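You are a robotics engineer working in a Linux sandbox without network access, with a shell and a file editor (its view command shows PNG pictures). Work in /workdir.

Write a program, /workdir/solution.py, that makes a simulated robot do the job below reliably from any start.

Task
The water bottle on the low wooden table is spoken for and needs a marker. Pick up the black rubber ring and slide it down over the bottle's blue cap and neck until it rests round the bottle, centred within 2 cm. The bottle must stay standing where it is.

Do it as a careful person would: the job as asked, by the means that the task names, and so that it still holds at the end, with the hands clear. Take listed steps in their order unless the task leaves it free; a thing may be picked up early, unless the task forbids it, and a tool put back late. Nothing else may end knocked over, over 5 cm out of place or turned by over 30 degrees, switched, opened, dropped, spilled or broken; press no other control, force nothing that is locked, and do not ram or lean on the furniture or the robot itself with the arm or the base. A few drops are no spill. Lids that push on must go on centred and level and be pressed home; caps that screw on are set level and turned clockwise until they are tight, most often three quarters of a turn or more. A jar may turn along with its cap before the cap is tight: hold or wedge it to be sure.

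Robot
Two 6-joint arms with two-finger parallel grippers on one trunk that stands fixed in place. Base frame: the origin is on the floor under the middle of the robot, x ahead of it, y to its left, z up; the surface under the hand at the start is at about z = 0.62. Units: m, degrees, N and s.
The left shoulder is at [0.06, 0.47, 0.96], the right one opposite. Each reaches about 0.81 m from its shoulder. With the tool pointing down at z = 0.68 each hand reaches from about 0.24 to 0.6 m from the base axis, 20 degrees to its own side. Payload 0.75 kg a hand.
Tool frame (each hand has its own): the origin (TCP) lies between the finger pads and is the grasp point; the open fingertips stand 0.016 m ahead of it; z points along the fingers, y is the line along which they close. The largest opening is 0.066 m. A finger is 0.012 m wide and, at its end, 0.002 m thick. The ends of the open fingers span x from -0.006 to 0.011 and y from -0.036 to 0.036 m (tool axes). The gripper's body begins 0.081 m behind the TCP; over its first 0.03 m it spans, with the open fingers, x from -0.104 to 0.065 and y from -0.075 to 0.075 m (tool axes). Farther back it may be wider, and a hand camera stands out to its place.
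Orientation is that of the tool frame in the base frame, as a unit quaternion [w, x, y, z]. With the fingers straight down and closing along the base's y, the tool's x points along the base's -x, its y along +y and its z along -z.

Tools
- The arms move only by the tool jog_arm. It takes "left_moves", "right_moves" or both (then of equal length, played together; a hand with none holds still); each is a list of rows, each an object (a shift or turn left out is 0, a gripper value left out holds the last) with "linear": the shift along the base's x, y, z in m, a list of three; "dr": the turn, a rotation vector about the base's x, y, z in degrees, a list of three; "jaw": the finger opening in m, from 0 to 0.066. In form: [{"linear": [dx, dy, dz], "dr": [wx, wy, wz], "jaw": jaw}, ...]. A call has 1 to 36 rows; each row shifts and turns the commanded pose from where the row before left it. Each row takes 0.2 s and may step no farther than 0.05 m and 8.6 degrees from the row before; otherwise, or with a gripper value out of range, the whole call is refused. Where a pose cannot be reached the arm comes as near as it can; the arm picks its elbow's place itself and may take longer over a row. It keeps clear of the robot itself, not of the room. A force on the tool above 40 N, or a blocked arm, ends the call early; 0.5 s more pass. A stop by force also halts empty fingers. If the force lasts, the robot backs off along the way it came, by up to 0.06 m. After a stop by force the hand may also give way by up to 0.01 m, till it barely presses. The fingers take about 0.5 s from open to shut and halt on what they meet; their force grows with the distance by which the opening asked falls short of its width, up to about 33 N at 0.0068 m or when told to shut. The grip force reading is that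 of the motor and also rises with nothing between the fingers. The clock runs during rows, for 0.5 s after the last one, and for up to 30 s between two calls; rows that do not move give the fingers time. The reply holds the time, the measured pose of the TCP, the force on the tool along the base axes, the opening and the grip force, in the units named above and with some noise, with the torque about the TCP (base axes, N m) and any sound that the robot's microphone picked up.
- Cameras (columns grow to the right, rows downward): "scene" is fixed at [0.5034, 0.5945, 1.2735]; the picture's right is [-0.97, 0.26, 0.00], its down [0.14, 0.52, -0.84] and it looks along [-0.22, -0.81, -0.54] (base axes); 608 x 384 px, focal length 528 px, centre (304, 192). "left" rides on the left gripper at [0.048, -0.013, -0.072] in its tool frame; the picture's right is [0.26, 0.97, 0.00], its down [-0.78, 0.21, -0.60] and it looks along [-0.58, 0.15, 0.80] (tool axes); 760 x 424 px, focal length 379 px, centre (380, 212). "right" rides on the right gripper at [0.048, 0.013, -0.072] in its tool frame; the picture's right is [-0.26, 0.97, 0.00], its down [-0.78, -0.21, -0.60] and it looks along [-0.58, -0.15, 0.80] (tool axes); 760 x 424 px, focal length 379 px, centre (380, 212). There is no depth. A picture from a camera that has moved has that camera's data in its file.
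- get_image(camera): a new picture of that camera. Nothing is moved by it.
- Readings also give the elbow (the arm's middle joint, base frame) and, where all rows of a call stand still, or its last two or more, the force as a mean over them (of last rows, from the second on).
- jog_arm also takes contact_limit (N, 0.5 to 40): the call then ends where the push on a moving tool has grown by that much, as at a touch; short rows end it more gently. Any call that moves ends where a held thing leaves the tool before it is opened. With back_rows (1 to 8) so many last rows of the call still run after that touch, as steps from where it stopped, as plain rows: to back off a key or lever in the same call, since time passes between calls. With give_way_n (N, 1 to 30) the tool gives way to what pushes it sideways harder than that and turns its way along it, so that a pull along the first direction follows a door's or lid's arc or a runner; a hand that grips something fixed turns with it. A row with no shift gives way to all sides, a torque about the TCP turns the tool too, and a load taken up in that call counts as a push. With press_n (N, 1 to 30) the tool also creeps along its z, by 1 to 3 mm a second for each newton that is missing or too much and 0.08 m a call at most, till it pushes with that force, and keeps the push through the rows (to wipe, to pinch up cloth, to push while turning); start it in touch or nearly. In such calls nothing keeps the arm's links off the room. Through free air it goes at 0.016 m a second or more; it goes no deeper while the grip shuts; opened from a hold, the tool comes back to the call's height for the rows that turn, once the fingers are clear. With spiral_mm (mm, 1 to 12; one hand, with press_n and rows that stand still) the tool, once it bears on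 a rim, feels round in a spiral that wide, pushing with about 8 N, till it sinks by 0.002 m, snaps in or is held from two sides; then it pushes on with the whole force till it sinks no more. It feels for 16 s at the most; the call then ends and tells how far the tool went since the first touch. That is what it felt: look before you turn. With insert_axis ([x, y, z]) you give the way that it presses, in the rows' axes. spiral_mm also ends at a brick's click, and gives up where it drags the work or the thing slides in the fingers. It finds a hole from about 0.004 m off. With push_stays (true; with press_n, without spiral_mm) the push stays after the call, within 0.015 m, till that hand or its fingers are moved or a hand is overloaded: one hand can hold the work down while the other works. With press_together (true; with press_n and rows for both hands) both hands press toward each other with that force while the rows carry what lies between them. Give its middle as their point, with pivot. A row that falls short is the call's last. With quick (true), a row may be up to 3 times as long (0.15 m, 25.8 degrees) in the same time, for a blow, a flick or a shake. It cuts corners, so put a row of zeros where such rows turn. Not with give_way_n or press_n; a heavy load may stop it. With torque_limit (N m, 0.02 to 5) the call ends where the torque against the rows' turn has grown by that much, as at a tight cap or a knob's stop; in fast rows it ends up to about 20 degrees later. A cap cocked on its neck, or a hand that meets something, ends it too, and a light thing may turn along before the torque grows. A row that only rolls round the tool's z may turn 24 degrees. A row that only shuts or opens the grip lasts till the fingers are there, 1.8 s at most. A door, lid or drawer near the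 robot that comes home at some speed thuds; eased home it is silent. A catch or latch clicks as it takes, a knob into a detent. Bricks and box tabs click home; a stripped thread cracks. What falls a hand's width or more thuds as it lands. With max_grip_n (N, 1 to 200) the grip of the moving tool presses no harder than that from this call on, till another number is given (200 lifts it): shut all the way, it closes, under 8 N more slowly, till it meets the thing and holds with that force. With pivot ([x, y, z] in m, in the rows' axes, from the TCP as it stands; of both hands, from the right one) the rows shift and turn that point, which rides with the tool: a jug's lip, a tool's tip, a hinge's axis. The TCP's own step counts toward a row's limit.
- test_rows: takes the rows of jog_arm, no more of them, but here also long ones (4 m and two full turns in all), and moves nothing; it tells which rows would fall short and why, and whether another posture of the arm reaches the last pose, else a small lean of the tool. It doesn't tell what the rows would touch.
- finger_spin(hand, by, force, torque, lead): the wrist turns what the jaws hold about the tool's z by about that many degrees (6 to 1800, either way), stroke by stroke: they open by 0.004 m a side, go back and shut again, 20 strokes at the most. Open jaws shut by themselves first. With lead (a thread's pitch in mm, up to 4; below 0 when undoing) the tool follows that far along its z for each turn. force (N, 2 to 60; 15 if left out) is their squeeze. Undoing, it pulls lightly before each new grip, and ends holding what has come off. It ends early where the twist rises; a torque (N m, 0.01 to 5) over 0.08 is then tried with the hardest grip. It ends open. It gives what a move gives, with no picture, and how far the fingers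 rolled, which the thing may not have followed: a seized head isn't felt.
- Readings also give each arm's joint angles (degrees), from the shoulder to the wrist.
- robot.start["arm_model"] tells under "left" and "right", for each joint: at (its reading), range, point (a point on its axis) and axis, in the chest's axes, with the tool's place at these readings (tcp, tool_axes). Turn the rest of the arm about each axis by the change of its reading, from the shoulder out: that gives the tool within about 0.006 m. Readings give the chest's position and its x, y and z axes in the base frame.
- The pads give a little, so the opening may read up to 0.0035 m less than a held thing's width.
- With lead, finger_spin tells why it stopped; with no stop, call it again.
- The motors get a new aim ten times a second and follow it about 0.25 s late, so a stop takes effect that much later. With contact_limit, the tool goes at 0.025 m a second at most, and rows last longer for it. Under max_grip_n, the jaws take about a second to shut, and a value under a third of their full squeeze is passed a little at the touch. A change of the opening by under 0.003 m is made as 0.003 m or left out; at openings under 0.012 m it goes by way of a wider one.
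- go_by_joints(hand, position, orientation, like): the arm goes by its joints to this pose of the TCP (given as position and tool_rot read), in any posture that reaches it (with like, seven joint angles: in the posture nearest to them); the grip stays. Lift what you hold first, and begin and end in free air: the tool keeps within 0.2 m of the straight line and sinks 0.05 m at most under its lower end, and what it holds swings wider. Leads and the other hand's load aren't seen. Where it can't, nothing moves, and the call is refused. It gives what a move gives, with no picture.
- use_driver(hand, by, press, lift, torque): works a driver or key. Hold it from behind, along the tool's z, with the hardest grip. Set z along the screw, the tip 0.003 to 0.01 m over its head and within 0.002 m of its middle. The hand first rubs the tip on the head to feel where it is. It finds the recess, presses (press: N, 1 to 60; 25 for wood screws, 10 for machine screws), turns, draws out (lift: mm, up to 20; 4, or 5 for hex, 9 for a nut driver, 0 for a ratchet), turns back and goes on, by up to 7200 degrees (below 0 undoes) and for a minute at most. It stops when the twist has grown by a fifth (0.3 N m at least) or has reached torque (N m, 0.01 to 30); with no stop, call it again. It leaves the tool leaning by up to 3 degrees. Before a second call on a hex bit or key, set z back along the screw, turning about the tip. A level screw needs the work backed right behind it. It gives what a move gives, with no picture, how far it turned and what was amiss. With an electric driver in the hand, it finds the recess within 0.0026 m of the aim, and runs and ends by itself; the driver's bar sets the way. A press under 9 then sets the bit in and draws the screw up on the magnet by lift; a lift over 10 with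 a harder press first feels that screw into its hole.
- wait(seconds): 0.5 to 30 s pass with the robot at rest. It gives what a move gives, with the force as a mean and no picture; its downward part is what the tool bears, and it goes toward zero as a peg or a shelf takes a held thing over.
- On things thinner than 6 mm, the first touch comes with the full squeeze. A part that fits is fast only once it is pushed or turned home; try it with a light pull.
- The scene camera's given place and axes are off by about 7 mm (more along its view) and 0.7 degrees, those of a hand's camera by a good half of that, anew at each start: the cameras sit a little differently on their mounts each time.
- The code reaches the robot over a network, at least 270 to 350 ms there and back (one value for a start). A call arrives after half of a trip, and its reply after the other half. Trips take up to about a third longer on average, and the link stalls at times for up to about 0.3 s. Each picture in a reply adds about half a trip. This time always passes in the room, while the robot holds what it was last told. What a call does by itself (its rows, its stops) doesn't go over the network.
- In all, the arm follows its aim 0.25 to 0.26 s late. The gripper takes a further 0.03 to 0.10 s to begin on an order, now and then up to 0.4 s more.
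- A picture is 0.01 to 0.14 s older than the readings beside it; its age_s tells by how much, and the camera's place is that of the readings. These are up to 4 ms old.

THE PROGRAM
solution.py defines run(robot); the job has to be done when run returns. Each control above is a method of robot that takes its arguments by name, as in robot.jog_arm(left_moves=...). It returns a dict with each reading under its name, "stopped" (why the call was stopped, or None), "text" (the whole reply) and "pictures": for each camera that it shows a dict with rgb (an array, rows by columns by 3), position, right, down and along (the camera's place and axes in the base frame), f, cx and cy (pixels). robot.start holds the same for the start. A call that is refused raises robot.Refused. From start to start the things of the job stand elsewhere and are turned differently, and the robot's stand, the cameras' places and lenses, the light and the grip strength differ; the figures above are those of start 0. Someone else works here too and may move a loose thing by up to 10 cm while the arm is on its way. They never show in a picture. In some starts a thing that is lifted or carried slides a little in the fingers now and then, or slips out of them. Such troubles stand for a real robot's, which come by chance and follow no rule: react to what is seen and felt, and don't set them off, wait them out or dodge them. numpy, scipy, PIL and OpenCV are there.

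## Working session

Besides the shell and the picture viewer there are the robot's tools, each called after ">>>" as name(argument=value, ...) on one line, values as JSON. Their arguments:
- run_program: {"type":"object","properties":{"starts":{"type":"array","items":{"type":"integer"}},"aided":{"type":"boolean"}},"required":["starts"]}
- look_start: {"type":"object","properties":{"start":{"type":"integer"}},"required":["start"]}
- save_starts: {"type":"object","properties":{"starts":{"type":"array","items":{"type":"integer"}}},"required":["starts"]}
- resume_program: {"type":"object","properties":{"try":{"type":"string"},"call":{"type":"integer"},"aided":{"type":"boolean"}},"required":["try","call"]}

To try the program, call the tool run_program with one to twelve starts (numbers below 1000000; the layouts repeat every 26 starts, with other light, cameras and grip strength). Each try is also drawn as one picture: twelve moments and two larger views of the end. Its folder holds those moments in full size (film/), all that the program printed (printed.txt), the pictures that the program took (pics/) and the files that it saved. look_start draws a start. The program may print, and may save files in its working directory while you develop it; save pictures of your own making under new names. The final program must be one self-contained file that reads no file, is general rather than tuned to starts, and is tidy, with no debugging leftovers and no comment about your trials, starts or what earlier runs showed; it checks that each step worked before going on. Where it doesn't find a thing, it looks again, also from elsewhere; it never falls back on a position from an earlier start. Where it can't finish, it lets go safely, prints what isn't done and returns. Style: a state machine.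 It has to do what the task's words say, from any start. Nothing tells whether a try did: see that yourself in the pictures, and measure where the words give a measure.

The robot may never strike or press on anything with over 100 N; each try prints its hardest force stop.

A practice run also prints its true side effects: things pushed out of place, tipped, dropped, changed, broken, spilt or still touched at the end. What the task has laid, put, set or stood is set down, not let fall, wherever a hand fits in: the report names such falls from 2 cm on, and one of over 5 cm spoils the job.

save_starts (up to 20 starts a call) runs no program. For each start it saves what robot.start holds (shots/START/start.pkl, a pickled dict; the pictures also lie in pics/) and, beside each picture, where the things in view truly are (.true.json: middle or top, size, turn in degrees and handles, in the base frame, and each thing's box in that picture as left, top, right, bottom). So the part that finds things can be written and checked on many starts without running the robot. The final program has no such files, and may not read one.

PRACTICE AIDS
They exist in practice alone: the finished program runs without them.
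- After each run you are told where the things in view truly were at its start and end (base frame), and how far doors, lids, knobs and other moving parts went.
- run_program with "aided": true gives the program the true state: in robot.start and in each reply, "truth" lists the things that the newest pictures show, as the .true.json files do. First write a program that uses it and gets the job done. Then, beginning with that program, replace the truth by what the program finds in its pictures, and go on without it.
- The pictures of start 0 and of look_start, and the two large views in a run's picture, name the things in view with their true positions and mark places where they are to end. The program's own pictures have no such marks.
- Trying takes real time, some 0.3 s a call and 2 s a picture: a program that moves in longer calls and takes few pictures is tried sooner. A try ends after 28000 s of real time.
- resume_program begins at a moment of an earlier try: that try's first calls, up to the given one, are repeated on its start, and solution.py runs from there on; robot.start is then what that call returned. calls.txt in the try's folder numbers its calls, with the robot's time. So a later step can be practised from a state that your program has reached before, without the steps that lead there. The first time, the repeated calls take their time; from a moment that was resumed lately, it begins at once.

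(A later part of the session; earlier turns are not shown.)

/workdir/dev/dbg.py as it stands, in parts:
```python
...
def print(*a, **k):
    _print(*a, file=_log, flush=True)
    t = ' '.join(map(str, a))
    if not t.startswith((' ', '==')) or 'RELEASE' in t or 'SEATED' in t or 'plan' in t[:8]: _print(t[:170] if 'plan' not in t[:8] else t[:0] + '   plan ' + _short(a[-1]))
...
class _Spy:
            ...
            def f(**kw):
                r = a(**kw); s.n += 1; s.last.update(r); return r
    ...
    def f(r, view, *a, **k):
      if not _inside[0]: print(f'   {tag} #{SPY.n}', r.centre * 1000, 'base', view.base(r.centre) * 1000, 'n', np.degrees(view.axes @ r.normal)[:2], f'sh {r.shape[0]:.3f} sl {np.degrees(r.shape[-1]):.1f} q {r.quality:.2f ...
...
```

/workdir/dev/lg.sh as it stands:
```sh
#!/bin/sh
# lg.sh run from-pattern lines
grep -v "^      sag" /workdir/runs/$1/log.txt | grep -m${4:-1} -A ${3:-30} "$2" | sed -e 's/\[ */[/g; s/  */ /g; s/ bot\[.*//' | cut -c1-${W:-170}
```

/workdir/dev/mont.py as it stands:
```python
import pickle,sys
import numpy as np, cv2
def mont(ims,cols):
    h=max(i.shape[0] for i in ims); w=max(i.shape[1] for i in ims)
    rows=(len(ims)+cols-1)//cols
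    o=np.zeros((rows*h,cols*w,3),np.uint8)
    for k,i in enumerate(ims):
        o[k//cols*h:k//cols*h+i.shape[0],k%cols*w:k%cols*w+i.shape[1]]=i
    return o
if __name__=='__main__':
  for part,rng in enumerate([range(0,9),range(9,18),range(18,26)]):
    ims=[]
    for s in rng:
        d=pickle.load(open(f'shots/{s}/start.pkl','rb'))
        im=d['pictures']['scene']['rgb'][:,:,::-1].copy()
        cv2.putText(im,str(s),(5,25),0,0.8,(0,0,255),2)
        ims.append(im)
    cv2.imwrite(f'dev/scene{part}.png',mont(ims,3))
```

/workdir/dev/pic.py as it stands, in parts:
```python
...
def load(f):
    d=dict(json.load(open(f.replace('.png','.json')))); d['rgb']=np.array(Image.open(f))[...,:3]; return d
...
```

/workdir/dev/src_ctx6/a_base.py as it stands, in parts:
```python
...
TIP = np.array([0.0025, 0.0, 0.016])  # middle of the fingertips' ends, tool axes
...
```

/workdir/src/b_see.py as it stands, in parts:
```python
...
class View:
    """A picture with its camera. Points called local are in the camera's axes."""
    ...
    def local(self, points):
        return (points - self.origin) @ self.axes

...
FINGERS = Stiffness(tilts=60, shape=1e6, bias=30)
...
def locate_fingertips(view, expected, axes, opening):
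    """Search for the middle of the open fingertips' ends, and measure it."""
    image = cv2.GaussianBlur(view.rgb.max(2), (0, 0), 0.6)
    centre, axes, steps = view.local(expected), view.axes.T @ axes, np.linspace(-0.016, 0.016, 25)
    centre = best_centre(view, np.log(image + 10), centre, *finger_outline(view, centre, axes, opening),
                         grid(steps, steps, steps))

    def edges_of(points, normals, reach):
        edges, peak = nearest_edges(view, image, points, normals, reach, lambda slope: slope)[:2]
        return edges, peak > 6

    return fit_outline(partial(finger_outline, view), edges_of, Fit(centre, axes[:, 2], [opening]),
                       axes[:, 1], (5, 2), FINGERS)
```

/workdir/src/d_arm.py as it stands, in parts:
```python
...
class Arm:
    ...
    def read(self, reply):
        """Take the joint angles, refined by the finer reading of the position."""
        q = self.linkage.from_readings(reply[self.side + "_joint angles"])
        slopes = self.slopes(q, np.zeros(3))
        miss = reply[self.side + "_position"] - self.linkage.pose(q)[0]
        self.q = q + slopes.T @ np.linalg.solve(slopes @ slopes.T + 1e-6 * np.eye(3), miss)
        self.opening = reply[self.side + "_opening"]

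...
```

```bash
cd /workdir; ls runs | tail -14; for r in $(ls runs | grep '^040' ); do echo "#### $r"; W=210 sh dev/lg.sh $r "== close_in" 45 | awk '/== lift/{exit} {print}' | grep -v "step" | sed -e 's/dq .*load/load/' | cut -c1-200 | grep -E "mv|==|Setback|jaw"; done
```

```text
039_start83
039_start98
040_start109
040_start26
040_start27
040_start28
040_start29
040_start30
040_start32
040_start33
040_start34
040_start35
040_start36
040_start83
#### 040_start109
== close_in #10 t=19.8 ring[0.381, -0.137, 0.623] t0
 mv #11 r n6 to [369.41 -135.88 642.1 ] err [-0.81 1.48 -0.54] load [0.3 0.39 -1.95 -2.13 0.66 2.42] F [-9.2, -11.4, 8.4] e1.44 op 50.0
 mv #13 r n3 to [379.6 -135.92 627.72] err [0.73 -2.11 -0.33] load [0.41 0.47 -2.32 -1.44 1.03 1.86] F [-11.9, -10.6, 8.0] e1.58 op 50.0
 mv #15 r n1 to [378.57 -133.15 622.02] err [-0.83 1.68 -0.16] load [0.22 0.39 -2.17 -1.55 1. 1.56] F [-9.9, -12.4, 8.3] e1.58 op 50.0
 mv #17 r n1 to [379.36 -133.97 620.01] err [-0.91 -0.97 0.09] load [0.23 0.5 -2.4 -1.63 0.97 1.86] F [-13.0, -11.3, 11.3] e1.58 op 50.0
 mv #19 r n1 to [379.53 -134.08 619.82] err [-1.19 -1.04 0.13] load [0.29 0.55 -2.41 -2.13 0.5 1.86] F [-17.2, -17.2, 15.1] e1.63 op 50.0
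 mv #21 r n1 to [380.09 -133.85 619.72] err [-0.87 -0.64 0.03] load [0.24 0.49 -2.21 -2.13 -0.19 1.66] F [-19.8, -19.7, 17.7] e1.71 op 50.0
 mv #23 r n1 to [380.13 -133.71 619.73] err [-1.04 -0.9 0.23] load [0.29 0.63 -2.49 -2.34 -0.17 1.66] F [-20.8, -20.0, 20.0] e1.71 op 50.3
== grip #24 t=35.0 ring[0.381, -0.137, 0.623] t0
Setback: the right arm was stopped: stopped in row 3 (right hand): the held thing left the tool; the commanded pose is now the measured one.
== recover #25 t=37.2 ring[0.386, -0.134, 0.623] t0
 jaw (0.05,) 0.05 0.1 ring[0.386, -0.134, 0.623] t0
 mv #28 r n8 to [361.24 -145.8 674. ] err [0.4 0.96 -1.98] load [-0.03 -0.41 0.34 0.37 -0.35 -0.8 ] F [10.4, 10.9, -12.8] e1.74 op 50.0
 mv #29 r n13 to [363.09 -145.19 897.71] err [2.4 1.56 -2.29] load [0.2 -1.25 1.19 -0.01 -0.69 -0.71] F [-0.5, -1.3, -10.3] e2.60 op 50.0
== survey #29 t=46.1 ring[0.386, -0.134, 0.623] t0
== choose #30 t=46.1 ring[0.386, -0.134, 0.623] t0
== approach #30 t=46.1 ring[0.386, -0.134, 0.623] t0
 jaw (0.05,) 0.05 0.0 ring[0.386, -0.134, 0.623] t0
 mv #32 r n15 to [351.86 -127.28 904.03] err [2.55 1.51 3.99] load [0.03 -1.24 1.82 0.84 -0.93 -0.36] F [11.0, 15.0, -1.5] e2.54 op 50.0
 mv #34 r n7 to [347.32 -131.92 798.49] err [-1.75 -3.09 1.46] load [-0.03 -0.73 1.24 1. -1.26 -0.7 ] F [0.8, 4.3, 6.5] e2.21 op 50.0
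 mv #36 r n8 to [345.51 -134.16 672.08] err [-3.45 -5.29 0.93] load [-0. -0.1 0.08 0.79 -1.29 -0.46] F [-8.1, -10.6, 8.4] e1.67 op 50.0
== close_in #38 t=59.5 ring[0.386, -0.134, 0.623] t0
 mv #39 r n6 to [378.39 -124.3 640.97] err [-0.21 0.8 -1.44] load [-0.03 -0.39 0.4 0.5 -1.33 -0.31] F [-9.8, -11.5, 9.8] e1.60 op 50.0
 mv #41 r n3 to [386.16 -128.3 629.28] err [-1.32 0.04 0.04] load [-0.1 -0.32 0.3 0.02 -1.37 -0.26] F [-9.2, -10.7, 10.2] e1.52 op 50.0
#### 040_start26
== close_in #22 t=50.1 ring[0.362, 0.0, 0.623] t0
 mv #23 r n6 to [357.03 -12.2 637.67] err [-0.69 -0.11 -1.17] load [0.63 -0.25 -0.72 -2.43 -1.8 2.71] F [-4.3, -6.6, 8.7] e0.30 op 49.9
 mv #25 r n5 to [363.88 -0.71 629.57] err [0.83 0.93 0.55] load [0.62 -0.28 -0.54 -2.37 -1.84 2.74] F [-8.8, -9.8, 9.0] e0.39 op 49.9
 mv #27 r n1 to [362.56 -1.2 626.08] err [-1.14 -0.99 0.58] load [0.64 -0.03 -1.08 -3.47 -1.7 3.74] F [-6.2, -7.8, 11.0] e0.37 op 49.9
 mv #29 r n1 to [364.31 0.76 625.18] err [0.79 0.1 0.91] load [0.67 0.07 -1.02 -2.96 -1.74 3.54] F [-9.5, -13.2, 14.1] e0.38 op 50.2
 mv #31 r n1 to [364.92 1.63 624.99] err [0.5 0.23 0.78] load [0.68 0.15 -1.01 -2.77 -1.72 3.44] F [-11.1, -17.5, 17.1] e0.38 op 50.6
== grip #32 t=61.2 ring[0.362, 0.0, 0.623] t0
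Setback: the right arm was stopped: stopped in row 1 (right hand): the force on the tool passed its limit at 52 N (the readings are from after the stop); the commanded pose is now the measured one.
== recover #33 t=62.9 ring[0.357, 0.001, 0.623] t0
 jaw (0.05,) 0.0499 0.1 ring[0.357, 0.001, 0.623] t0
 mv #36 r n8 to [355.51 -38.47 666.55] err [-0.45 0.71 -2.83] load [0.13 -0.48 0.39 0.13 0.24 -0.3 ] F [7.9, 10.7, -12.4] e0.31 op 49.9
 mv #37 r n17 to [356.78 -35.94 897.52] err [0.94 3.31 -2.45] load [0.06 -1.54 1.74 0.24 -0.73 -0.02] F [0.5, 0.2, -8.2] e2.48 op 49.9
== survey #37 t=72.2 ring[0.357, 0.001, 0.623] t0
== choose #38 t=72.2 ring[0.357, 0.001, 0.623] t0
== approach #38 t=72.2 ring[0.357, 0.001, 0.623] t0
 mv #40 r n41 to [333.06 -827.32 973.2 ] err [3.22 12.83 3.21] load [-1.53 0.27 -0.42 0.99 -0.35 -0.94] F [-10.6, 13.0, -5.4] e1.90 op 49.9
 jaw (0.05,) 0.0499 0.1 ring[0.357, 0.001, 0.623] t0
 mv #43 l n42 to [348.96 39.49 902.55] err [-2.11 -1.19 2.55] load [-0.42 -0.59 0.46 1.34 -1.57 -1.3 ] F [-11.0, 13.7, 0.0] e2.27 op 49.9
 mv #45 l n7 to [349.96 40.77 801.08] err [-1.2 0.2 4.03] load [-0.6 -0.03 0.19 2.21 -1.98 -2.42] F [1.8, -3.0, 5.4] e2.56 op 49.9
 mv #47 l n8 to [346.52 45.7 668.61] err [-4.7 4.9 -2.49] load [-0.48 0.32 -1.3 2.89 -1.26 -3.21] F [-7.8, 10.5, 9.0] e1.28 op 49.9
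== close_in #49 t=101.3 ring[0.357, 0.001, 0.623] t0
 mv #50 l n6 to [352.46 12.81 640.75] err [-1.6 -1.06 0.38] load [-0.38 0.32 -1.15 2.93 -1.69 -3.63] F [-7.7, 10.7, 10.6] e0.58 op 49.9
 mv #52 l n3 to [356.8 5.7 628.45] err [-0.84 0.98 -0.45] load [-0.33 0.43 -1.62 3.5 -1.1 -4.21] F [-8.4, 11.4, 10.0] e0.51 op 49.9
 mv #54 l n1 to [358.85 2.16 624.36] err [1.37 -0.78 0.5 ] load [-0.34 0.38 -1.34 2.9 -1.1 -3.41] F [-8.2, 12.3, 9.9] e0.51 op 49.9
 mv #56 l n1 to [358.57 0.56 622.25] err [-0.03 -0.19 0.22] load [-0.37 0.38 -1.3 3.09 -1.21 -3.91] F [-9.8, 13.2, 12.3] e0.52 op 49.9
#### 040_start27
== close_in #20 t=38.3 ring[0.355, -0.058, 0.623] t0
 mv #21 l n6 to [353.36 -46.75 642.03] err [1.75 3.56 -0.18] load [-0.54 0.33 -2.31 3.53 0.57 -4.08] F [-9.2, 18.0, 8.7] e0.48 op 50.0
 mv #23 l n3 to [354.16 -60.36 630.15] err [-0.94 -0.77 -0.76] load [-0.37 0.23 -2.37 3.14 0.95 -3.58] F [-10.1, 18.6, 8.8] e0.60 op 50.0
 mv #25 l n1 to [355.48 -62.45 627.37] err [0.28 -0.53 1.26] load [-0.4 0.32 -2.2 3.24 0.63 -3.58] F [-10.7, 18.0, 10.8] e0.47 op 50.0
 mv #27 l n1 to [356.01 -63.7 625.29] err [-0.04 -0.38 0.2 ] load [-0.39 0.27 -2. 3.24 0.38 -3.58] F [-11.4, 19.3, 11.2] e0.31 op 50.0
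== grip #28 t=48.4 ring[0.355, -0.058, 0.623] t0
 jaw (0.0265,) 0.0255 2.9 ring[0.353, -0.059, 0.623] t0
#### 040_start28
== close_in #10 t=20.1 ring[0.339, 0.007, 0.623] t0
 mv #11 l n6 to [332.74 11.16 642.9 ] err [-2.06 -0.4 2.19] load [0.51 0.55 -2.11 -0.78 1.17 0.99] F [-10.2, 13.1, 9.3] e1.88 op 50.0
 mv #13 l n3 to [331.62 8.89 624.64] err [-0.99 1.55 -1.3 ] load [0.55 0.55 -2.36 -1.05 1.29 1.23] F [-9.9, 12.4, 10.1] e1.23 op 50.0
 mv #15 l n1 to [330.63 7.88 618.03] err [-0.17 0.98 -0.72] load [0.5 0.63 -2.81 -0.54 1.7 0.83] F [-9.6, 13.4, 10.2] e0.93 op 50.0
 mv #17 l n1 to [332.45 5.46 617.02] err [1.86 0.08 0.66] load [0.33 0.64 -2.66 -0.55 1.64 0.53] F [-12.5, 14.7, 11.1] e0.79 op 50.0
 mv #19 l n1 to [333.17 4.36 617.12] err [1.68 -0.05 0.93] load [0.18 0.67 -2.49 -0.65 1.51 0.53] F [-13.1, 17.3, 14.2] e0.75 op 50.3
 mv #21 l n1 to [333.18 4.26 617.02] err [1.49 0.16 0.59] load [0.05 0.63 -2.2 -1.05 1.21 0.83] F [-11.6, 16.6, 15.0] e0.72 op 50.3
== grip #22 t=33.1 ring[0.339, 0.007, 0.623] t0
 jaw (0.0265,) 0.027 2.2 ring[0.34, 0.007, 0.623] t1
#### 040_start29
== close_in #11 t=27.2 ring[0.256, -0.238, 0.623] t0
 mv #12 r n5 to [261.94 -251.41 642.27] err [0.77 -2.45 0.1 ] load [0.69 0.22 -0.37 2.2 -1.79 -1.77] F [-2.1, -2.6, 7.8] e1.18 op 50.0
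 mv #14 r n3 to [253.8 -242.82 629.66] err [-1.76 -0.5 -0.28] load [0.42 0.23 -0.47 2.85 -1.54 -2.87] F [-3.8, -4.0, 9.3] e1.12 op 50.0
 mv #16 r n1 to [252.67 -242.32 624.27] err [0.95 -0.52 -0.3 ] load [0.54 0.18 -0.32 3.35 -1.53 -3.27] F [-4.1, -4.7, 8.8] e1.12 op 50.0
 mv #18 r n1 to [252.18 -240.33 623.35] err [0.3 -0.14 0.64] load [0.57 0.31 -0.36 3.56 -1.55 -3.47] F [-5.5, -5.8, 8.5] e1.12 op 50.0
== grip #19 t=36.8 ring[0.256, -0.238, 0.623] t0
 jaw (0.0265,) 0.0255 2.5 ring[0.256, -0.238, 0.623] t0
#### 040_start30
== close_in #10 t=21.1 ring[0.312, 0.096, 0.623] t0
 mv #11 l n5 to [315.53 99.11 645.4 ] err [-0.49 -0.5 -0.29] load [-0.03 -0.3 -1.42 0.31 0.67 -0.43] F [-10.0, 13.2, 8.6] e1.51 op 50.0
 mv #13 l n3 to [312.94 100.52 629.56] err [-1.2 1.3 -0.31] load [0.04 0.08 -2.34 0.19 1.29 -0.23] F [-9.4, 14.8, 9.2] e1.04 op 50.0
 mv #15 l n1 to [312.32 101.13 622.91] err [-0.24 0.5 -0.49] load [0.09 0.24 -2.78 0.11 1.79 -0.23] F [-10.7, 13.9, 8.9] e0.78 op 50.0
 mv #17 l n1 to [313.39 99.13 620.62] err [0.91 -1.02 -0.11] load [0.08 0.06 -2.35 0.08 1.62 -0.23] F [-12.1, 18.5, 11.6] e0.60 op 49.8
== grip #18 t=30.3 ring[0.312, 0.096, 0.623] t0
 jaw (0.0265,) 0.0258 1.6 ring[0.312, 0.096, 0.623] t0
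#### 040_start32
== close_in #10 t=20.8 ring[0.474, 0.153, 0.623] t0
 mv #11 l n5 to [468.52 151.05 644.44] err [-0.31 0.29 -1.22] load [0.1 0.22 -2.33 -0.48 1.35 0.64] F [-15.3, 11.5, 8.4] e1.40 op 49.9
 mv #13 l n3 to [471.55 153.15 628.36] err [-0.71 1.51 -1.69] load [0.08 -0.05 -2.14 -0.59 1.13 0.55] F [-15.3, 10.8, 9.6] e0.89 op 49.9
 mv #15 l n1 to [472.71 152.17 623.15] err [0.38 -0.3 -0.11] load [0.09 -0.09 -2.08 -0.58 1.2 0.55] F [-14.9, 11.1, 9.5] e0.60 op 49.9
 mv #17 l n1 to [472.71 152.12 621.74] err [-0.8 0.3 0.35] load [0.11 0.04 -2.3 -0.58 1.19 0.55] F [-16.9, 11.9, 9.6] e0.53 op 49.9
 mv #19 l n1 to [474.89 150.62 621.52] err [1.21 -1.12 0.15] load [0.11 -0.11 -1.92 -0.58 1.15 0.55] F [-17.4, 13.0, 9.8] e0.45 op 49.9
== grip #20 t=32.3 ring[0.474, 0.153, 0.623] t0
 jaw (0.0265,) 0.025 2.1 ring[0.474, 0.152, 0.623] t0
#### 040_start33
== close_in #21 t=43.3 ring[0.418, 0.02, 0.623] t0
 mv #22 l n5 to [412.2 16.23 645.73] err [-0.84 1.08 0.61] load [-0.09 -0.82 0.42 3.11 -2.42 -3.26] F [-7.5, 11.6, 8.7] e1.50 op 50.0
 mv #24 l n3 to [414.29 15.12 630.46] err [-0.22 0.23 -0.48] load [-0.11 -0.89 0.52 3.49 -2.56 -3.96] F [-7.3, 11.4, 9.4] e1.36 op 50.0
 mv #26 l n1 to [414.25 15.56 624.49] err [-0.04 0.2 -0.06] load [-0.11 -0.8 0.2 2.9 -2.16 -3.06] F [-8.0, 12.6, 9.3] e1.11 op 50.0
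 mv #28 l n1 to [414.35 14.97 622.5 ] err [-0.43 -0.16 0.58] load [-0.1 -0.68 0.06 2.89 -2.09 -3.06] F [-7.8, 12.0, 9.6] e1.00 op 50.0
== grip #29 t=52.3 ring[0.418, 0.02, 0.623] t0
 jaw (0.0265,) 0.0252 3.1 ring[0.418, 0.019, 0.623] t0
#### 040_start34
== close_in #10 t=18.4 ring[0.347, -0.076, 0.623] t0
 mv #11 r n5 to [336.07 -74.7 642.44] err [-2.74 0.76 -0.34] load [0.5 0.67 -1.9 -4.53 0.38 5.19] F [-4.2, -8.4, 9.3] e0.33 op 49.9
 mv #13 r n3 to [342.86 -69.91 628.93] err [0.21 -0.78 -0.04] load [0.48 0.72 -2.04 -3.56 0.45 3.98] F [-6.6, -9.7, 9.2] e0.35 op 49.9
 mv #15 r n1 to [341.11 -68.15 622.03] err [-1.97 0.57 -1.37] load [0.33 0.54 -1.99 -4.26 0.47 4.68] F [-5.6, -8.5, 9.4] e0.34 op 49.9
 mv #17 r n1 to [345.58 -66.26 621.84] err [1.75 0.64 0.66] load [0.4 0.53 -1.79 -3.75 0.46 4.08] F [-6.5, -9.8, 7.3] e0.35 op 49.9
== grip #18 t=27.3 ring[0.347, -0.076, 0.623] t0
 jaw (0.0265,) 0.025 2.7 ring[0.349, -0.077, 0.623] t1
#### 040_start35
== close_in #10 t=20.2 ring[0.35, 0.002, 0.623] t0
 mv #11 l n6 to [351.64 21.98 640.23] err [-0.22 1.16 -0.67] load [-0.26 -0.21 -1.85 0.6 1.08 -0.77] F [-11.4, 15.5, 7.4] e1.43 op 50.1
 mv #13 l n3 to [353.96 16.38 626.42] err [-1.09 0.57 0.13] load [-0.27 0.09 -2.5 0.79 1.57 -0.77] F [-10.3, 17.3, 8.2] e0.69 op 50.1
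 mv #15 l n1 to [355.68 14.92 620.81] err [0.33 -0.94 0.17] load [-0.14 -0.05 -2.14 0.4 1.37 -0.67] F [-6.1, 9.2, 6.3] e0.34 op 50.1
 mv #17 l n1 to [356.39 15.25 617.73] err [-0.15 0.75 -0.44] load [-0.2 -0.04 -2.28 0.5 1.41 -0.67] F [-10.6, 15.5, 9.2] e0.19 op 50.1
 mv #19 l n1 to [357.67 13.78 618.01] err [0.64 -0.12 -0.1 ] load [-0.22 -0.12 -2.11 0.49 1.36 -0.57] F [-10.6, 17.2, 9.2] e0.14 op 50.1
== grip #20 t=31.2 ring[0.35, 0.002, 0.623] t0
 jaw (0.0265,) 0.0254 2.6 ring[0.35, 0.002, 0.623] t0
#### 040_start36
== close_in #18 t=45.2 ring[0.446, -0.115, 0.623] t0
 mv #19 r n6 to [436.91 -123.59 642.61] err [-1.92 -0.15 -0.11] load [0.27 0.24 -2.22 -1.49 1.15 1.67] F [-11.6, -11.8, 7.2] e2.00 op 50.0
 mv #21 r n3 to [445.41 -120.87 628. ] err [0.12 -1.11 -0.17] load [0.33 0.19 -2.11 -1.29 0.82 1.31] F [-13.8, -12.4, 9.1] e1.79 op 50.0
 mv #23 r n1 to [445.64 -120.5 622.5 ] err [-0.79 -0.47 0.1 ] load [0.32 0.28 -2.27 -1.29 0.75 1.31] F [-12.0, -10.6, 8.4] e1.75 op 50.0
 mv #25 r n1 to [446.87 -118.83 620.01] err [-0.36 0.04 -0.05] load [0.31 0.34 -2.45 -1.39 0.96 1.41] F [-12.4, -10.6, 10.4] e1.72 op 50.0
 mv #27 r n1 to [448.71 -117.33 619.61] err [0.48 0.72 -0.41] load [0.29 0.17 -2.16 -1.39 0.86 1.71] F [-14.9, -13.2, 8.4] e1.66 op 50.0
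== grip #28 t=56.4 ring[0.446, -0.115, 0.623] t0
 jaw (0.0265,) 0.0252 2.3 ring[0.446, -0.115, 0.623] t0
#### 040_start83
== close_in #13 t=32.5 ring[0.381, -0.137, 0.623] t0
 mv #14 r n6 to [375.08 -131.56 643.33] err [1.07 -2.7 -0.87] load [-0.01 0.31 -2.1 0.94 1.1 -0.86] F [-11.2, -12.0, 8.5] e1.70 op 50.0
 mv #16 r n3 to [381.9 -132.55 630.34] err [0.58 -0.09 0.18] load [0.06 0.28 -1.95 0.75 0.91 -0.91] F [-9.7, -10.4, 9.7] e1.64 op 50.0
 mv #18 r n1 to [382.38 -132.72 623.72] err [0.02 1.14 -0.93] load [-0.06 0.06 -1.72 0.95 0.96 -0.91] F [-9.5, -11.2, 8.8] e1.64 op 50.0
 mv #20 r n1 to [383.67 -133.53 622.33] err [-0.36 -0.54 -0.21] load [-0.05 0.08 -1.82 0.95 0.98 -0.81] F [-10.4, -10.8, 9.5] e1.64 op 50.0
 mv #22 r n1 to [385.19 -132.49 623.24] err [0.57 0.45 0.66] load [-0. 0.13 -1.72 0.76 0.91 -0.41] F [-10.9, -12.8, 9.7] e1.64 op 50.0
 mv #24 r n1 to [385.53 -132.9 622.35] err [0.65 0.44 0.01] load [-0.01 0.09 -1.71 1.06 1.02 -0.71] F [-1.2, -0.2, 5.8] e1.63 op 50.0
== grip #25 t=45.6 ring[0.381, -0.137, 0.623] t0
 jaw (0.0265,) 0.0252 2.7 ring[0.381, -0.137, 0.623] t0
```

```bash
cd /workdir; for r in $(ls runs | grep -E '^0(38|39|40)' ); do echo "#### $r"; grep -E "^   tips|== approach" runs/$r/log.txt | sed -e 's/\[ */[/g; s/  */ /g; s/ ring\[.*//; s/base.*n \[/n [/' | cut -c1-120; done | head -150
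```

```text
#### 038_start1
#### 039_start109
 tips #0 [-2.08 -15.25 99.87] n [-0.37 1.06] sh 0.066 sl 3.8 q 0.97
 tips #0 [-0.56 -15.29 104.47] n [-0.8 -0.13] sh 0.066 sl 3.8 q 1.00
== approach #1 t=0.0
== approach #45 t=68.6
== approach #138 t=219.8
#### 039_start124
 tips #0 [2.81 -19.67 93.39] n [-0.51 0.87] sh 0.066 sl 3.8 q 1.00
 tips #0 [1.58 -10.18 95.78] n [-0.52 -0.33] sh 0.066 sl 3.8 q 1.00
== approach #1 t=0.0
#### 039_start135
 tips #0 [-1.74 -14.37 85.83] n [-0.45 0.27] sh 0.066 sl 3.8 q 0.67
 tips #0 [-0.13 -19.87 88.98] n [-0.31 -0.25] sh 0.066 sl 3.8 q 1.00
== approach #1 t=0.0
== approach #44 t=74.4
 tips #52 [-1.03 -13.6 84. ] n [7.29 -0.76] sh 0.050 sl 2.9 q 1.00
#### 039_start150
 tips #0 [2.32 -19.13 101.47] n [-0.59 -0.06] sh 0.066 sl 3.8 q 1.00
 tips #0 [2.64 -16.13 95.46] n [-0.23 -0.36] sh 0.066 sl 3.8 q 1.00
== approach #1 t=0.0
#### 039_start31
 tips #0 [-0.96 -12. 107.32] n [-0.34 -0.03] sh 0.066 sl 3.8 q 1.00
 tips #0 [-0.44 -14.17 99.92] n [-0.45 -1.62] sh 0.066 sl 3.8 q 1.00
== approach #1 t=0.0
== approach #42 t=80.3
#### 039_start46
 tips #0 [2.07 -17.79 92.39] n [-0.56 1.73] sh 0.066 sl 3.8 q 0.99
 tips #0 [3.96 -17.29 98.94] n [-0.41 -0.69] sh 0.066 sl 3.8 q 1.00
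== approach #1 t=0.0
#### 039_start57
 tips #0 [-1.96 -18.51 101.22] n [-0.56 0.77] sh 0.066 sl 3.8 q 1.00
 tips #0 [-0.85 -10.83 96.33] n [-0.28 -0.93] sh 0.066 sl 3.8 q 1.00
== approach #1 t=0.0
== approach #40 t=65.1
#### 039_start72
 tips #0 [-1.03 -18.32 91.71] n [-0.95 0.62] sh 0.066 sl 3.8 q 1.00
 tips #0 [-0.36 -15.61 99.08] n [-0.39 -0.31] sh 0.066 sl 3.8 q 1.00
== approach #1 t=0.0
#### 039_start83
 tips #0 [2.89 -14.97 100.97] n [-0.14 0.08] sh 0.066 sl 3.8 q 1.00
 tips #0 [-3.94 -9.11 91.89] n [-0.4 -0.7] sh 0.066 sl 3.8 q 1.00
== approach #7 t=19.2
== approach #63 t=134.7
== approach #150 t=291.5
== approach #209 t=415.6
== approach #284 t=562.1
== approach #353 t=703.1
== approach #412 t=828.8
== approach #481 t=963.4
== approach #548 t=1093.3
== approach #614 t=1224.3
#### 039_start98
 tips #0 [3.7 -15.44 94.25] n [-0.41 1.38] sh 0.066 sl 3.8 q 1.00
 tips #0 [-0.74 -8.01 101.55] n [0. -0.43] sh 0.066 sl 3.8 q 1.00
== approach #1 t=0.0
#### 040_start109
 tips #0 [-2.08 -15.25 99.87] n [-0.37 1.06] sh 0.066 sl 3.8 q 0.97
 tips #0 [-0.56 -15.29 104.47] n [-0.8 -0.13] sh 0.066 sl 3.8 q 1.00
== approach #1 t=0.0
== approach #30 t=46.1
== approach #57 t=83.3
== approach #93 t=141.2
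#### 040_start26
 tips #0 [1.9 -17.36 104.3 ] n [-0.09 0.62] sh 0.066 sl 3.8 q 1.00
 tips #0 [-3.19 -15.37 107.11] n [-0.67 -0.7 ] sh 0.066 sl 3.8 q 1.00
== approach #1 t=0.0
== approach #12 t=23.7
== approach #38 t=72.2
#### 040_start27
 tips #0 [-4.91 -14.01 101.87] n [-0.46 0.69] sh 0.066 sl 3.8 q 1.00
 tips #0 [0.54 -17.02 98.99] n [-0.15 -0.73] sh 0.066 sl 3.8 q 1.00
== approach #1 t=0.0
== approach #12 t=27.5
#### 040_start28
 tips #0 [1.37 -18.03 107.89] n [-0.47 0.38] sh 0.066 sl 3.8 q 1.00
 tips #0 [-2.12 -18.71 91.65] n [-0.62 -0.52] sh 0.066 sl 3.8 q 1.00
== approach #1 t=0.0
#### 040_start29
 tips #0 [1.29 -18.04 92.86] n [-0.03 1.03] sh 0.066 sl 3.8 q 1.00
 tips #0 [2.31 -15.68 102.5 ] n [-0.6 -0.97] sh 0.066 sl 3.8 q 1.00
== approach #1 t=0.0
== approach #39 t=74.0
#### 040_start30
 tips #0 [0.64 -19.25 88.8 ] n [-0.15 -0.15] sh 0.066 sl 3.8 q 1.00
 tips #0 [-2.87 -14.33 102.16] n [-0.31 -1.15] sh 0.066 sl 3.8 q 1.00
== approach #1 t=0.0
#### 040_start32
 tips #0 [-0.9 -17.72 99.29] n [-0.49 0.61] sh 0.066 sl 3.8 q 0.93
 tips #0 [-1.79 -13.6 91.67] n [-0.19 -1.77] sh 0.066 sl 3.8 q 0.99
== approach #1 t=0.0
#### 040_start33
 tips #0 [-5.13 -15.21 97.54] n [-0.6 0.73] sh 0.066 sl 3.8 q 1.00
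 tips #0 [1.99 -16.25 101.66] n [-0.23 -1.04] sh 0.066 sl 3.8 q 1.00
== approach #1 t=0.0
== approach #12 t=25.6
#### 040_start34
 tips #0 [4.1 -17.31 101.46] n [-1.05 1.08] sh 0.066 sl 3.8 q 0.53
 tips #0 [-2.64 -13.9 108.46] n [-0.04 -0.55] sh 0.066 sl 3.8 q 1.00
== approach #1 t=0.0
== approach #38 t=61.7
 tips #49 [2.67 -16.3 93.49] n [-3.57 0.75] sh 0.050 sl 2.9 q 0.68
== approach #62 t=107.8
 tips #70 [4.55 -18.03 100.52] n [-2.35 1.43] sh 0.050 sl 2.9 q 1.00
#### 040_start35
 tips #0 [0.83 -19. 101.23] n [0.03 0.32] sh 0.066 sl 3.8 q 0.99
 tips #0 [0.27 -16.29 108.23] n [-0.04 -0.23] sh 0.066 sl 3.8 q 1.00
== approach #1 t=0.0
#### 040_start36
 tips #0 [1.38 -16.75 89.91] n [-0.28 -0.13] sh 0.066 sl 3.8 q 0.97
 tips #0 [-3.62 -12.45 99. ] n [-0.48 -0.47] sh 0.066 sl 3.8 q 1.00
== approach #8 t=20.0
== approach #49 t=92.7
#### 040_start83
 tips #0 [2.89 -14.97 100.97] n [-0.14 0.08] sh 0.066 sl 3.8 q 1.00
 tips #0 [-3.94 -9.11 91.89] n [-0.4 -0.7] sh 0.066 sl 3.8 q 1.00
== approach #4 t=14.0
== approach #45 t=79.5
```

```bash
cd /workdir; ls runs/040_start34/pics | head -8; cat dev/pic.py; cat dev/m.py; ls shots | tr '\n' ' '
```

```text
000_left.json
000_left.png
000_right.json
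000_right.png
000_scene.json
000_scene.png
001_scene.json
001_scene.png
import json,glob
import numpy as np
from PIL import Image
def load(f):
    d=dict(json.load(open(f.replace('.png','.json')))); d['rgb']=np.array(Image.open(f))[...,:3]; return d
def pics(run):
    fs=[f for f in sorted(glob.glob(f'/workdir/runs/{run}/pics/*.png')) if '/000_' not in f]
    ns=[int(l.split()[0]) for l in open(f'/workdir/runs/{run}/calls.txt') if 'get_image' in l]
    assert len(fs)==len(ns),(len(fs),len(ns))
    return dict(zip(ns,fs))
if __name__=='__main__':
    import sys; P=pics(sys.argv[1]); print(' '.join(P[int(n)] for n in sys.argv[2:]))
import sys,cv2
sys.path.insert(0,'/workdir/dev')
from mont import mont
cols=int(sys.argv[1]); ims=[]
for f in sys.argv[2:]:
    im=cv2.imread(f); cv2.putText(im,'/'.join(f.split('/')[-3::2]),(5,im.shape[0]-8),0,0.55,(0,255,255),1); ims.append(im)
cv2.imwrite('/workdir/dev/m.png',mont(ims,cols))
0 1 10 11 12 13 14 15 16 17 18 19 2 20 21 22 23 24 25 3 4 5 6 7 8 9 
```

```bash
cd /workdir; python3 dev/m.py 2 runs/040_start34/pics/000_left.png $(python3 dev/pic.py 040_start34 49 70) runs/039_start135/pics/000_left.png
```

```text
(no output)
```

View /workdir/dev/m.png

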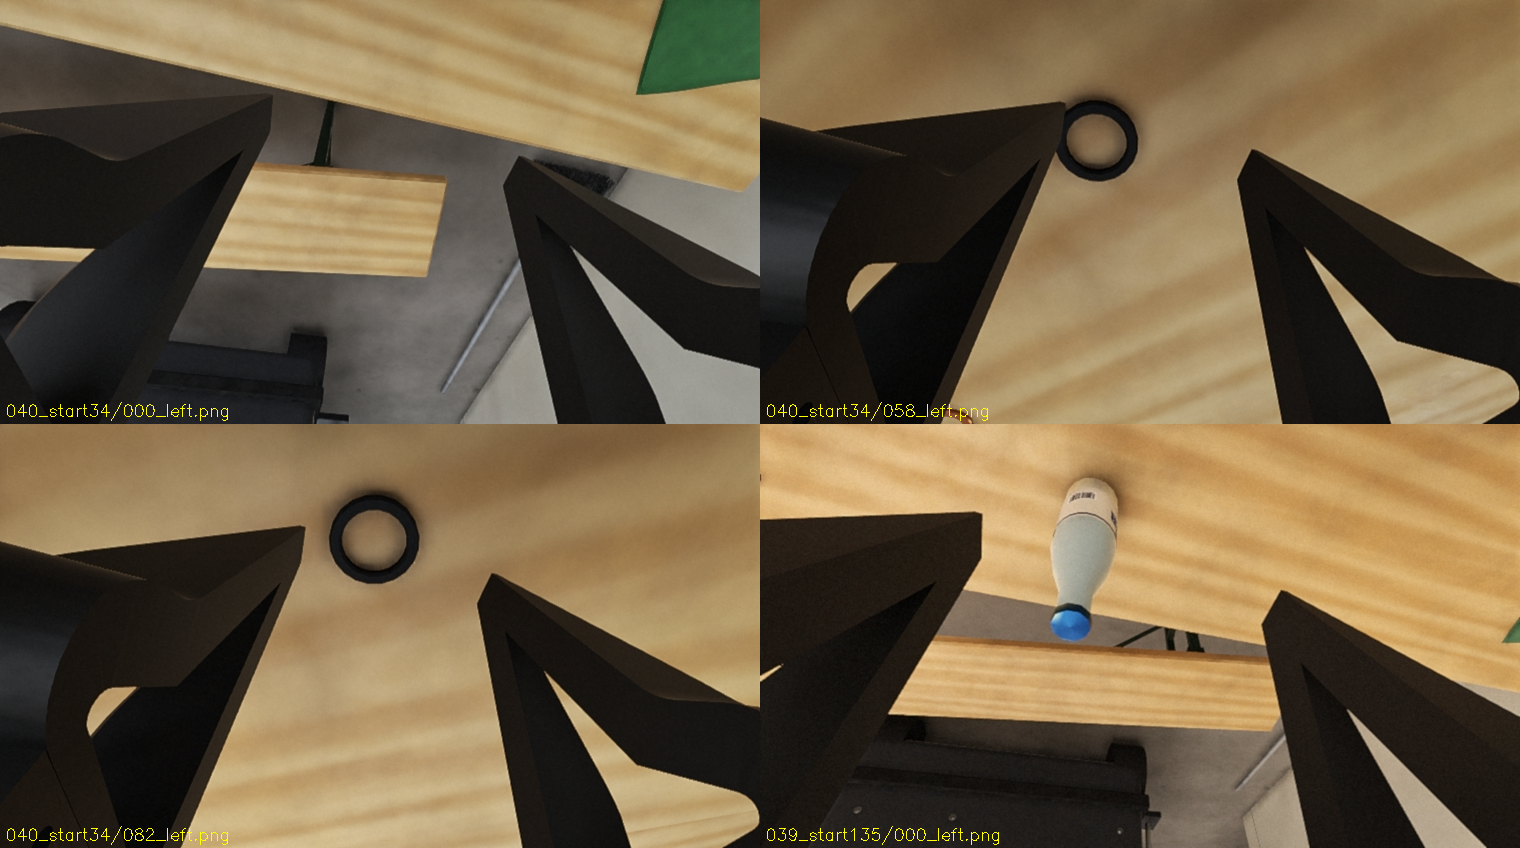

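```bash
cd /workdir; cat > dev/ttips2.py <<'E'
import sys,glob,pickle,time
sys.path.insert(0,'/workdir'); sys.path.insert(0,'/workdir/dev')
import numpy as np
src=''.join(open(f'/workdir/src/{n}.py').read() for n in 'a_base b_see c_plan d_arm e_job'.split())
exec(src)
from pic import load
np.set_printoptions(precision=1,suppress=True)
seen=set()
for r in sorted(glob.glob('/workdir/runs/0[2-4]*')):
    st=r.split('start')[-1]
    if st in seen or not glob.glob(r+'/pics/000_left.json'): continue
    seen.add(st); out=''
    for side,s in (('left',1),('right',-1)):
        v=View(load(f'{r}/pics/000_{side}.png'))
        # tool axes from the camera: nominal mount
        M=Rotation.from_matrix(np.column_stack([[0.26*s,0.97,0],[-0.78,0.21*s,-0.6],[-0.58,0.15*s,0.8]])).as_matrix()
        axes=v.axes@M.T; tcp=v.origin-axes@np.array([0.048,-0.013*s,-0.072])
        t=time.time(); f=locate_fingertips(v,tcp+axes@TIP,axes,0.066)
        out+=f'  {(f.centre-v.local(tcp+axes@TIP))*1000} q {f.quality:.2f} {time.time()-t:.1f}s'
    print(st,out)
E
python3 dev/ttips2.py
```

```text
13   [ 2.5 -1.3 -0.9] q 1.00 0.2s  [-4.9 -1.8 -1.1] q 1.00 0.1s
1   [-0.2 -0.3  0.7] q 1.00 0.1s  [ 2.5 -0.5  4.6] q 1.00 0.1s
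11   [ 1.8 -3.2  5.6] q 1.00 0.1s  [4.7 3.  2.5] q 1.00 0.1s
0   [-5.1  2.9  7.6] q 1.00 0.1s  [-5.2 -2.2 -6.1] q 1.00 0.1s
2   [-2.2  3.2 -1.2] q 1.00 0.1s  [ 0.4 -1.4 -4. ] q 1.00 0.1s
3   [-5.7 -4.1 -0.1] q 1.00 0.1s  [ 1.7 -2.5 -5.3] q 1.00 0.1s
4   [-0.6 -2.1 -1.7] q 1.00 0.1s  [-3.2  2.3  0.9] q 1.00 0.1s
5   [-1.1  0.   2.7] q 1.00 0.1s  [-2.4 -1.9  6. ] q 1.00 0.1s
6   [ 2.4  0.5 -1.9] q 0.97 0.1s  [ 2.  -3.7  5.5] q 1.00 0.1s
10   [-4.1 -2.3 -2.8] q 1.00 0.1s  [  1.3  -0.7 -12.3] q 1.00 0.1s
7   [-0.5  2.5  3. ] q 1.00 0.1s  [ 2.8 -5.6 -3.4] q 1.00 0.1s
8   [ 3.1 -1.1  7.3] q 1.00 0.1s  [ 0.5 -2.6 -4.7] q 1.00 0.1s
9   [-2.4  0.9  2.6] q 0.99 0.1s  [ 1.3  1.3 -1.8] q 1.00 0.1s
12   [ 0.5 -2.1  0. ] q 1.00 0.1s  [ 2.  -0.5  9.3] q 1.00 0.1s
14   [ 0.2  1.2 -3. ] q 0.99 0.1s  [ 0.2 -0.2  3.9] q 1.00 0.1s
15   [ 3.1 -2.7 -0.4] q 0.86 0.1s  [ 0.1 -1.4  1.9] q 1.00 0.1s
16   [ 0.5  1.  -5.5] q 0.99 0.1s  [-3.3  0.1  0.2] q 1.00 0.1s
17   [-1.2 -2.2  3.5] q 1.00 0.1s  [ 2.9 -0.2 -4.9] q 1.00 0.1s
18   [ 1.2 -0.2 -3. ] q 1.00 0.1s  [-0.  -1.9 -3.3] q 0.99 0.1s
19   [-2.4 -2.5 -1.9] q 0.92 0.1s  [ 3.   3.8 -4. ] q 1.00 0.1s
20   [-2.3  2.1 -4.8] q 1.00 0.1s  [-3.2  1.  -2. ] q 1.00 0.1s
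21   [-0.9 -2.7  8.1] q 1.00 0.1s  [-0.7  1.1  5.7] q 0.88 0.1s
22   [-1.5 -0.6 -1.1] q 1.00 0.1s  [ 3.5 -1.4 -3.2] q 1.00 0.1s
23   [-0.3 -1.6 -1.1] q 1.00 0.1s  [-5.6  1.1  9.8] q 1.00 0.1s
24   [-4.6 -1.6 -4.5] q 0.99 0.1s  [-1.4  3.4 -3.3] q 1.00 0.1s
25   [-6.6 -0.  -3.6] q 1.00 0.1s  [ 2.1 -4.1  2.5] q 1.00 0.1s
109   [-3.1 -0.6  1. ] q 0.97 0.1s  [ 0.5 -0.6  5.7] q 1.00 0.1s
124   [ 1.8 -5.  -5.5] q 1.00 0.1s  [ 2.6  4.5 -3.1] q 1.00 0.1s
135   [ -2.2   1.1 -14.8] q 1.00 0.1s  [ 0.9 -5.3 -9.8] q 0.90 0.1s
150   [ 1.3 -4.5  2.8] q 1.00 0.1s  [ 3.7 -1.5 -3.2] q 1.00 0.1s
31   [-2.   2.7  8.5] q 1.00 0.1s  [0.6 0.5 1. ] q 1.00 0.1s
46   [ 1.1 -3.1 -6.7] q 1.00 0.1s  [ 5.  -2.6 -0.1] q 1.00 0.1s
57   [-3.  -3.8  2.4] q 1.00 0.1s  [ 0.2  3.8 -2.5] q 1.00 0.1s
72   [-2.1 -3.7 -6.9] q 1.00 0.1s  [ 0.6 -0.9  0.3] q 1.00 0.1s
83   [ 1.9 -0.3  2.2] q 1.00 0.1s  [-2.9  5.6 -6.8] q 1.00 0.1s
98   [ 2.7 -0.7 -4.8] q 1.00 0.1s  [0.3 6.7 2.5] q 1.00 0.1s
26   [ 0.9 -2.7  5.6] q 1.00 0.1s  [-2.1 -0.7  8.4] q 1.00 0.1s
27   [-5.9  0.7  3.2] q 1.00 0.1s  [ 1.6 -2.4  0.4] q 1.00 0.1s
28   [ 0.4 -3.3  9.2] q 1.00 0.1s  [-1.1 -4.  -7.1] q 1.00 0.1s
29   [ 0.3 -3.4 -6. ] q 1.00 0.1s  [ 3.4 -1.   3.7] q 1.00 0.1s
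30   [-0.4 -4.6 -9.9] q 0.99 0.1s  [-1.9  0.3  3.4] q 1.00 0.1s
32   [-2.  -3.1  0.7] q 0.93 0.1s  [-0.8  1.1 -7.1] q 0.99 0.1s
33   [-6.1 -0.5 -1.2] q 1.00 0.1s  [ 3.  -1.6  3. ] q 1.00 0.1s
34   [ 3.6 -3.4  1.8] q 0.85 0.1s  [-1.6  0.7  9.8] q 1.00 0.1s
35   [-0.2 -4.3  2.3] q 0.97 0.1s  [ 1.3 -1.6  9.4] q 1.00 0.1s
36   [ 0.3 -2.1 -8.8] q 0.97 0.1s  [-2.6  2.2  0.3] q 1.00 0.1s
```

```bash
cd /workdir; cat > dev/ttips3.py <<'E'
import sys,glob,pickle,time
sys.path.insert(0,'/workdir'); sys.path.insert(0,'/workdir/dev')
import numpy as np
src0=''.join(open(f'/workdir/src/{n}.py').read() for n in 'a_base b_see c_plan d_arm e_job'.split())
from pic import load
np.set_printoptions(precision=1,suppress=True)
def trial(rep):
    src=src0
    for a,b in rep: 
        assert a in src; src=src.replace(a,b)
    g={}; exec(src,g); globals().update({k:v for k,v in g.items() if not k.startswith('__')})
    seen=set(); rng=np.random.default_rng(0); Q=[];S=[]
    for r in sorted(glob.glob('/workdir/runs/0[2-4]*')):
        st=r.split('start')[-1]
        if st in seen or not glob.glob(r+'/pics/000_left.json'): continue
        seen.add(st)
        for side,s in (('left',1),('right',-1)):
            v=View(load(f'{r}/pics/000_{side}.png'))
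            M=Rotation.from_matrix(np.column_stack([[0.26*s,0.97,0],[-0.78,0.21*s,-0.6],[-0.58,0.15*s,0.8]])).as_matrix()
            axes=v.axes@M.T; tcp=v.origin-axes@np.array([0.048,-0.013*s,-0.072])
            fs=[locate_fingertips(v,tcp+axes@TIP+rng.normal(0,0.001,3),axes,0.066) for _ in range(3)]
            best=max(fs,key=lambda f:f.quality)
            for f in fs: Q.append(f.quality); S.append(np.linalg.norm(f.centre-best.centre)*1000)
    Q=np.array(Q);S=np.array(S)
    print(rep,'\n  q<.9',(Q<.9).sum(),'q<.8',(Q<.8).sum(),'of',len(Q),'dev>0.5',(S>.5).sum(),'dev>1',(S>1).sum(),'worst with q>=.85 %.2f'%S[Q>=.85].max(),'q>=.9 %.2f'%S[Q>=.9].max())
trial([])
trial([('axes[:, 1], (5, 2), FINGERS','axes[:, 1], (6, 4, 2), FINGERS')])
trial([('axes[:, 1], (5, 2), FINGERS','axes[:, 1], (8, 5, 3, 2), FINGERS')])
trial([('axes[:, 1], (5, 2), FINGERS','axes[:, 1], (8, 5, 3, 2), FINGERS'),('np.linspace(-0.016, 0.016, 25)','np.linspace(-0.02, 0.02, 33)')])
E
python3 dev/ttips3.py
```

```text
[] 
  q<.9 9 q<.8 1 of 276 dev>0.5 0 dev>1 0 worst with q>=.85 0.11 q>=.9 0.11
[('axes[:, 1], (5, 2), FINGERS', 'axes[:, 1], (6, 4, 2), FINGERS')] 
  q<.9 9 q<.8 0 of 276 dev>0.5 0 dev>1 0 worst with q>=.85 0.06 q>=.9 0.06
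[('axes[:, 1], (5, 2), FINGERS', 'axes[:, 1], (8, 5, 3, 2), FINGERS')] 
  q<.9 9 q<.8 0 of 276 dev>0.5 0 dev>1 0 worst with q>=.85 0.06 q>=.9 0.06Traceback (most recent call last):
  File "/workdir/dev/ttips3.py", line 29, in <module>
    trial([('axes[:, 1], (5, 2), FINGERS','axes[:, 1], (8, 5, 3, 2), FINGERS'),('np.linspace(-0.016, 0.016, 25)','np.linspace(-0.02, 0.02, 33)')])
    ~~~~~^^^^^^^^^^^^^^^^^^^^^^^^^^^^^^^^^^^^^^^^^^^^^^^^^^^^^^^^^^^^^^^^^^^^^^^^^^^^^^^^^^^^^^^^^^^^^^^^^^^^^^^^^^^^^^^^^^^^^^^^^^^^^^^^^^^^^^^^^
  File "/workdir/dev/ttips3.py", line 21, in trial
    fs=[locate_fingertips(v,tcp+axes@TIP+rng.normal(0,0.001,3),axes,0.066) for _ in range(3)]
        ~~~~~~~~~~~~~~~~~^^^^^^^^^^^^^^^^^^^^^^^^^^^^^^^^^^^^^^^^^^^^^^^^^
  File "<string>", line 396, in locate_fingertips
  File "<string>", line 287, in best_centre
  File "<string>", line 287, in <genexpr>
  File "<string>", line 129, in sample
cv2.error: OpenCV(4.12.0) /io/opencv/modules/imgproc/src/imgwarp.cpp:1713: error: (-215:Assertion failed) dst.cols < SHRT_MAX && dst.rows < SHRT_MAX && src.cols < SHRT_MAX && src.rows < SHRT_MAX in function 'remap'
```

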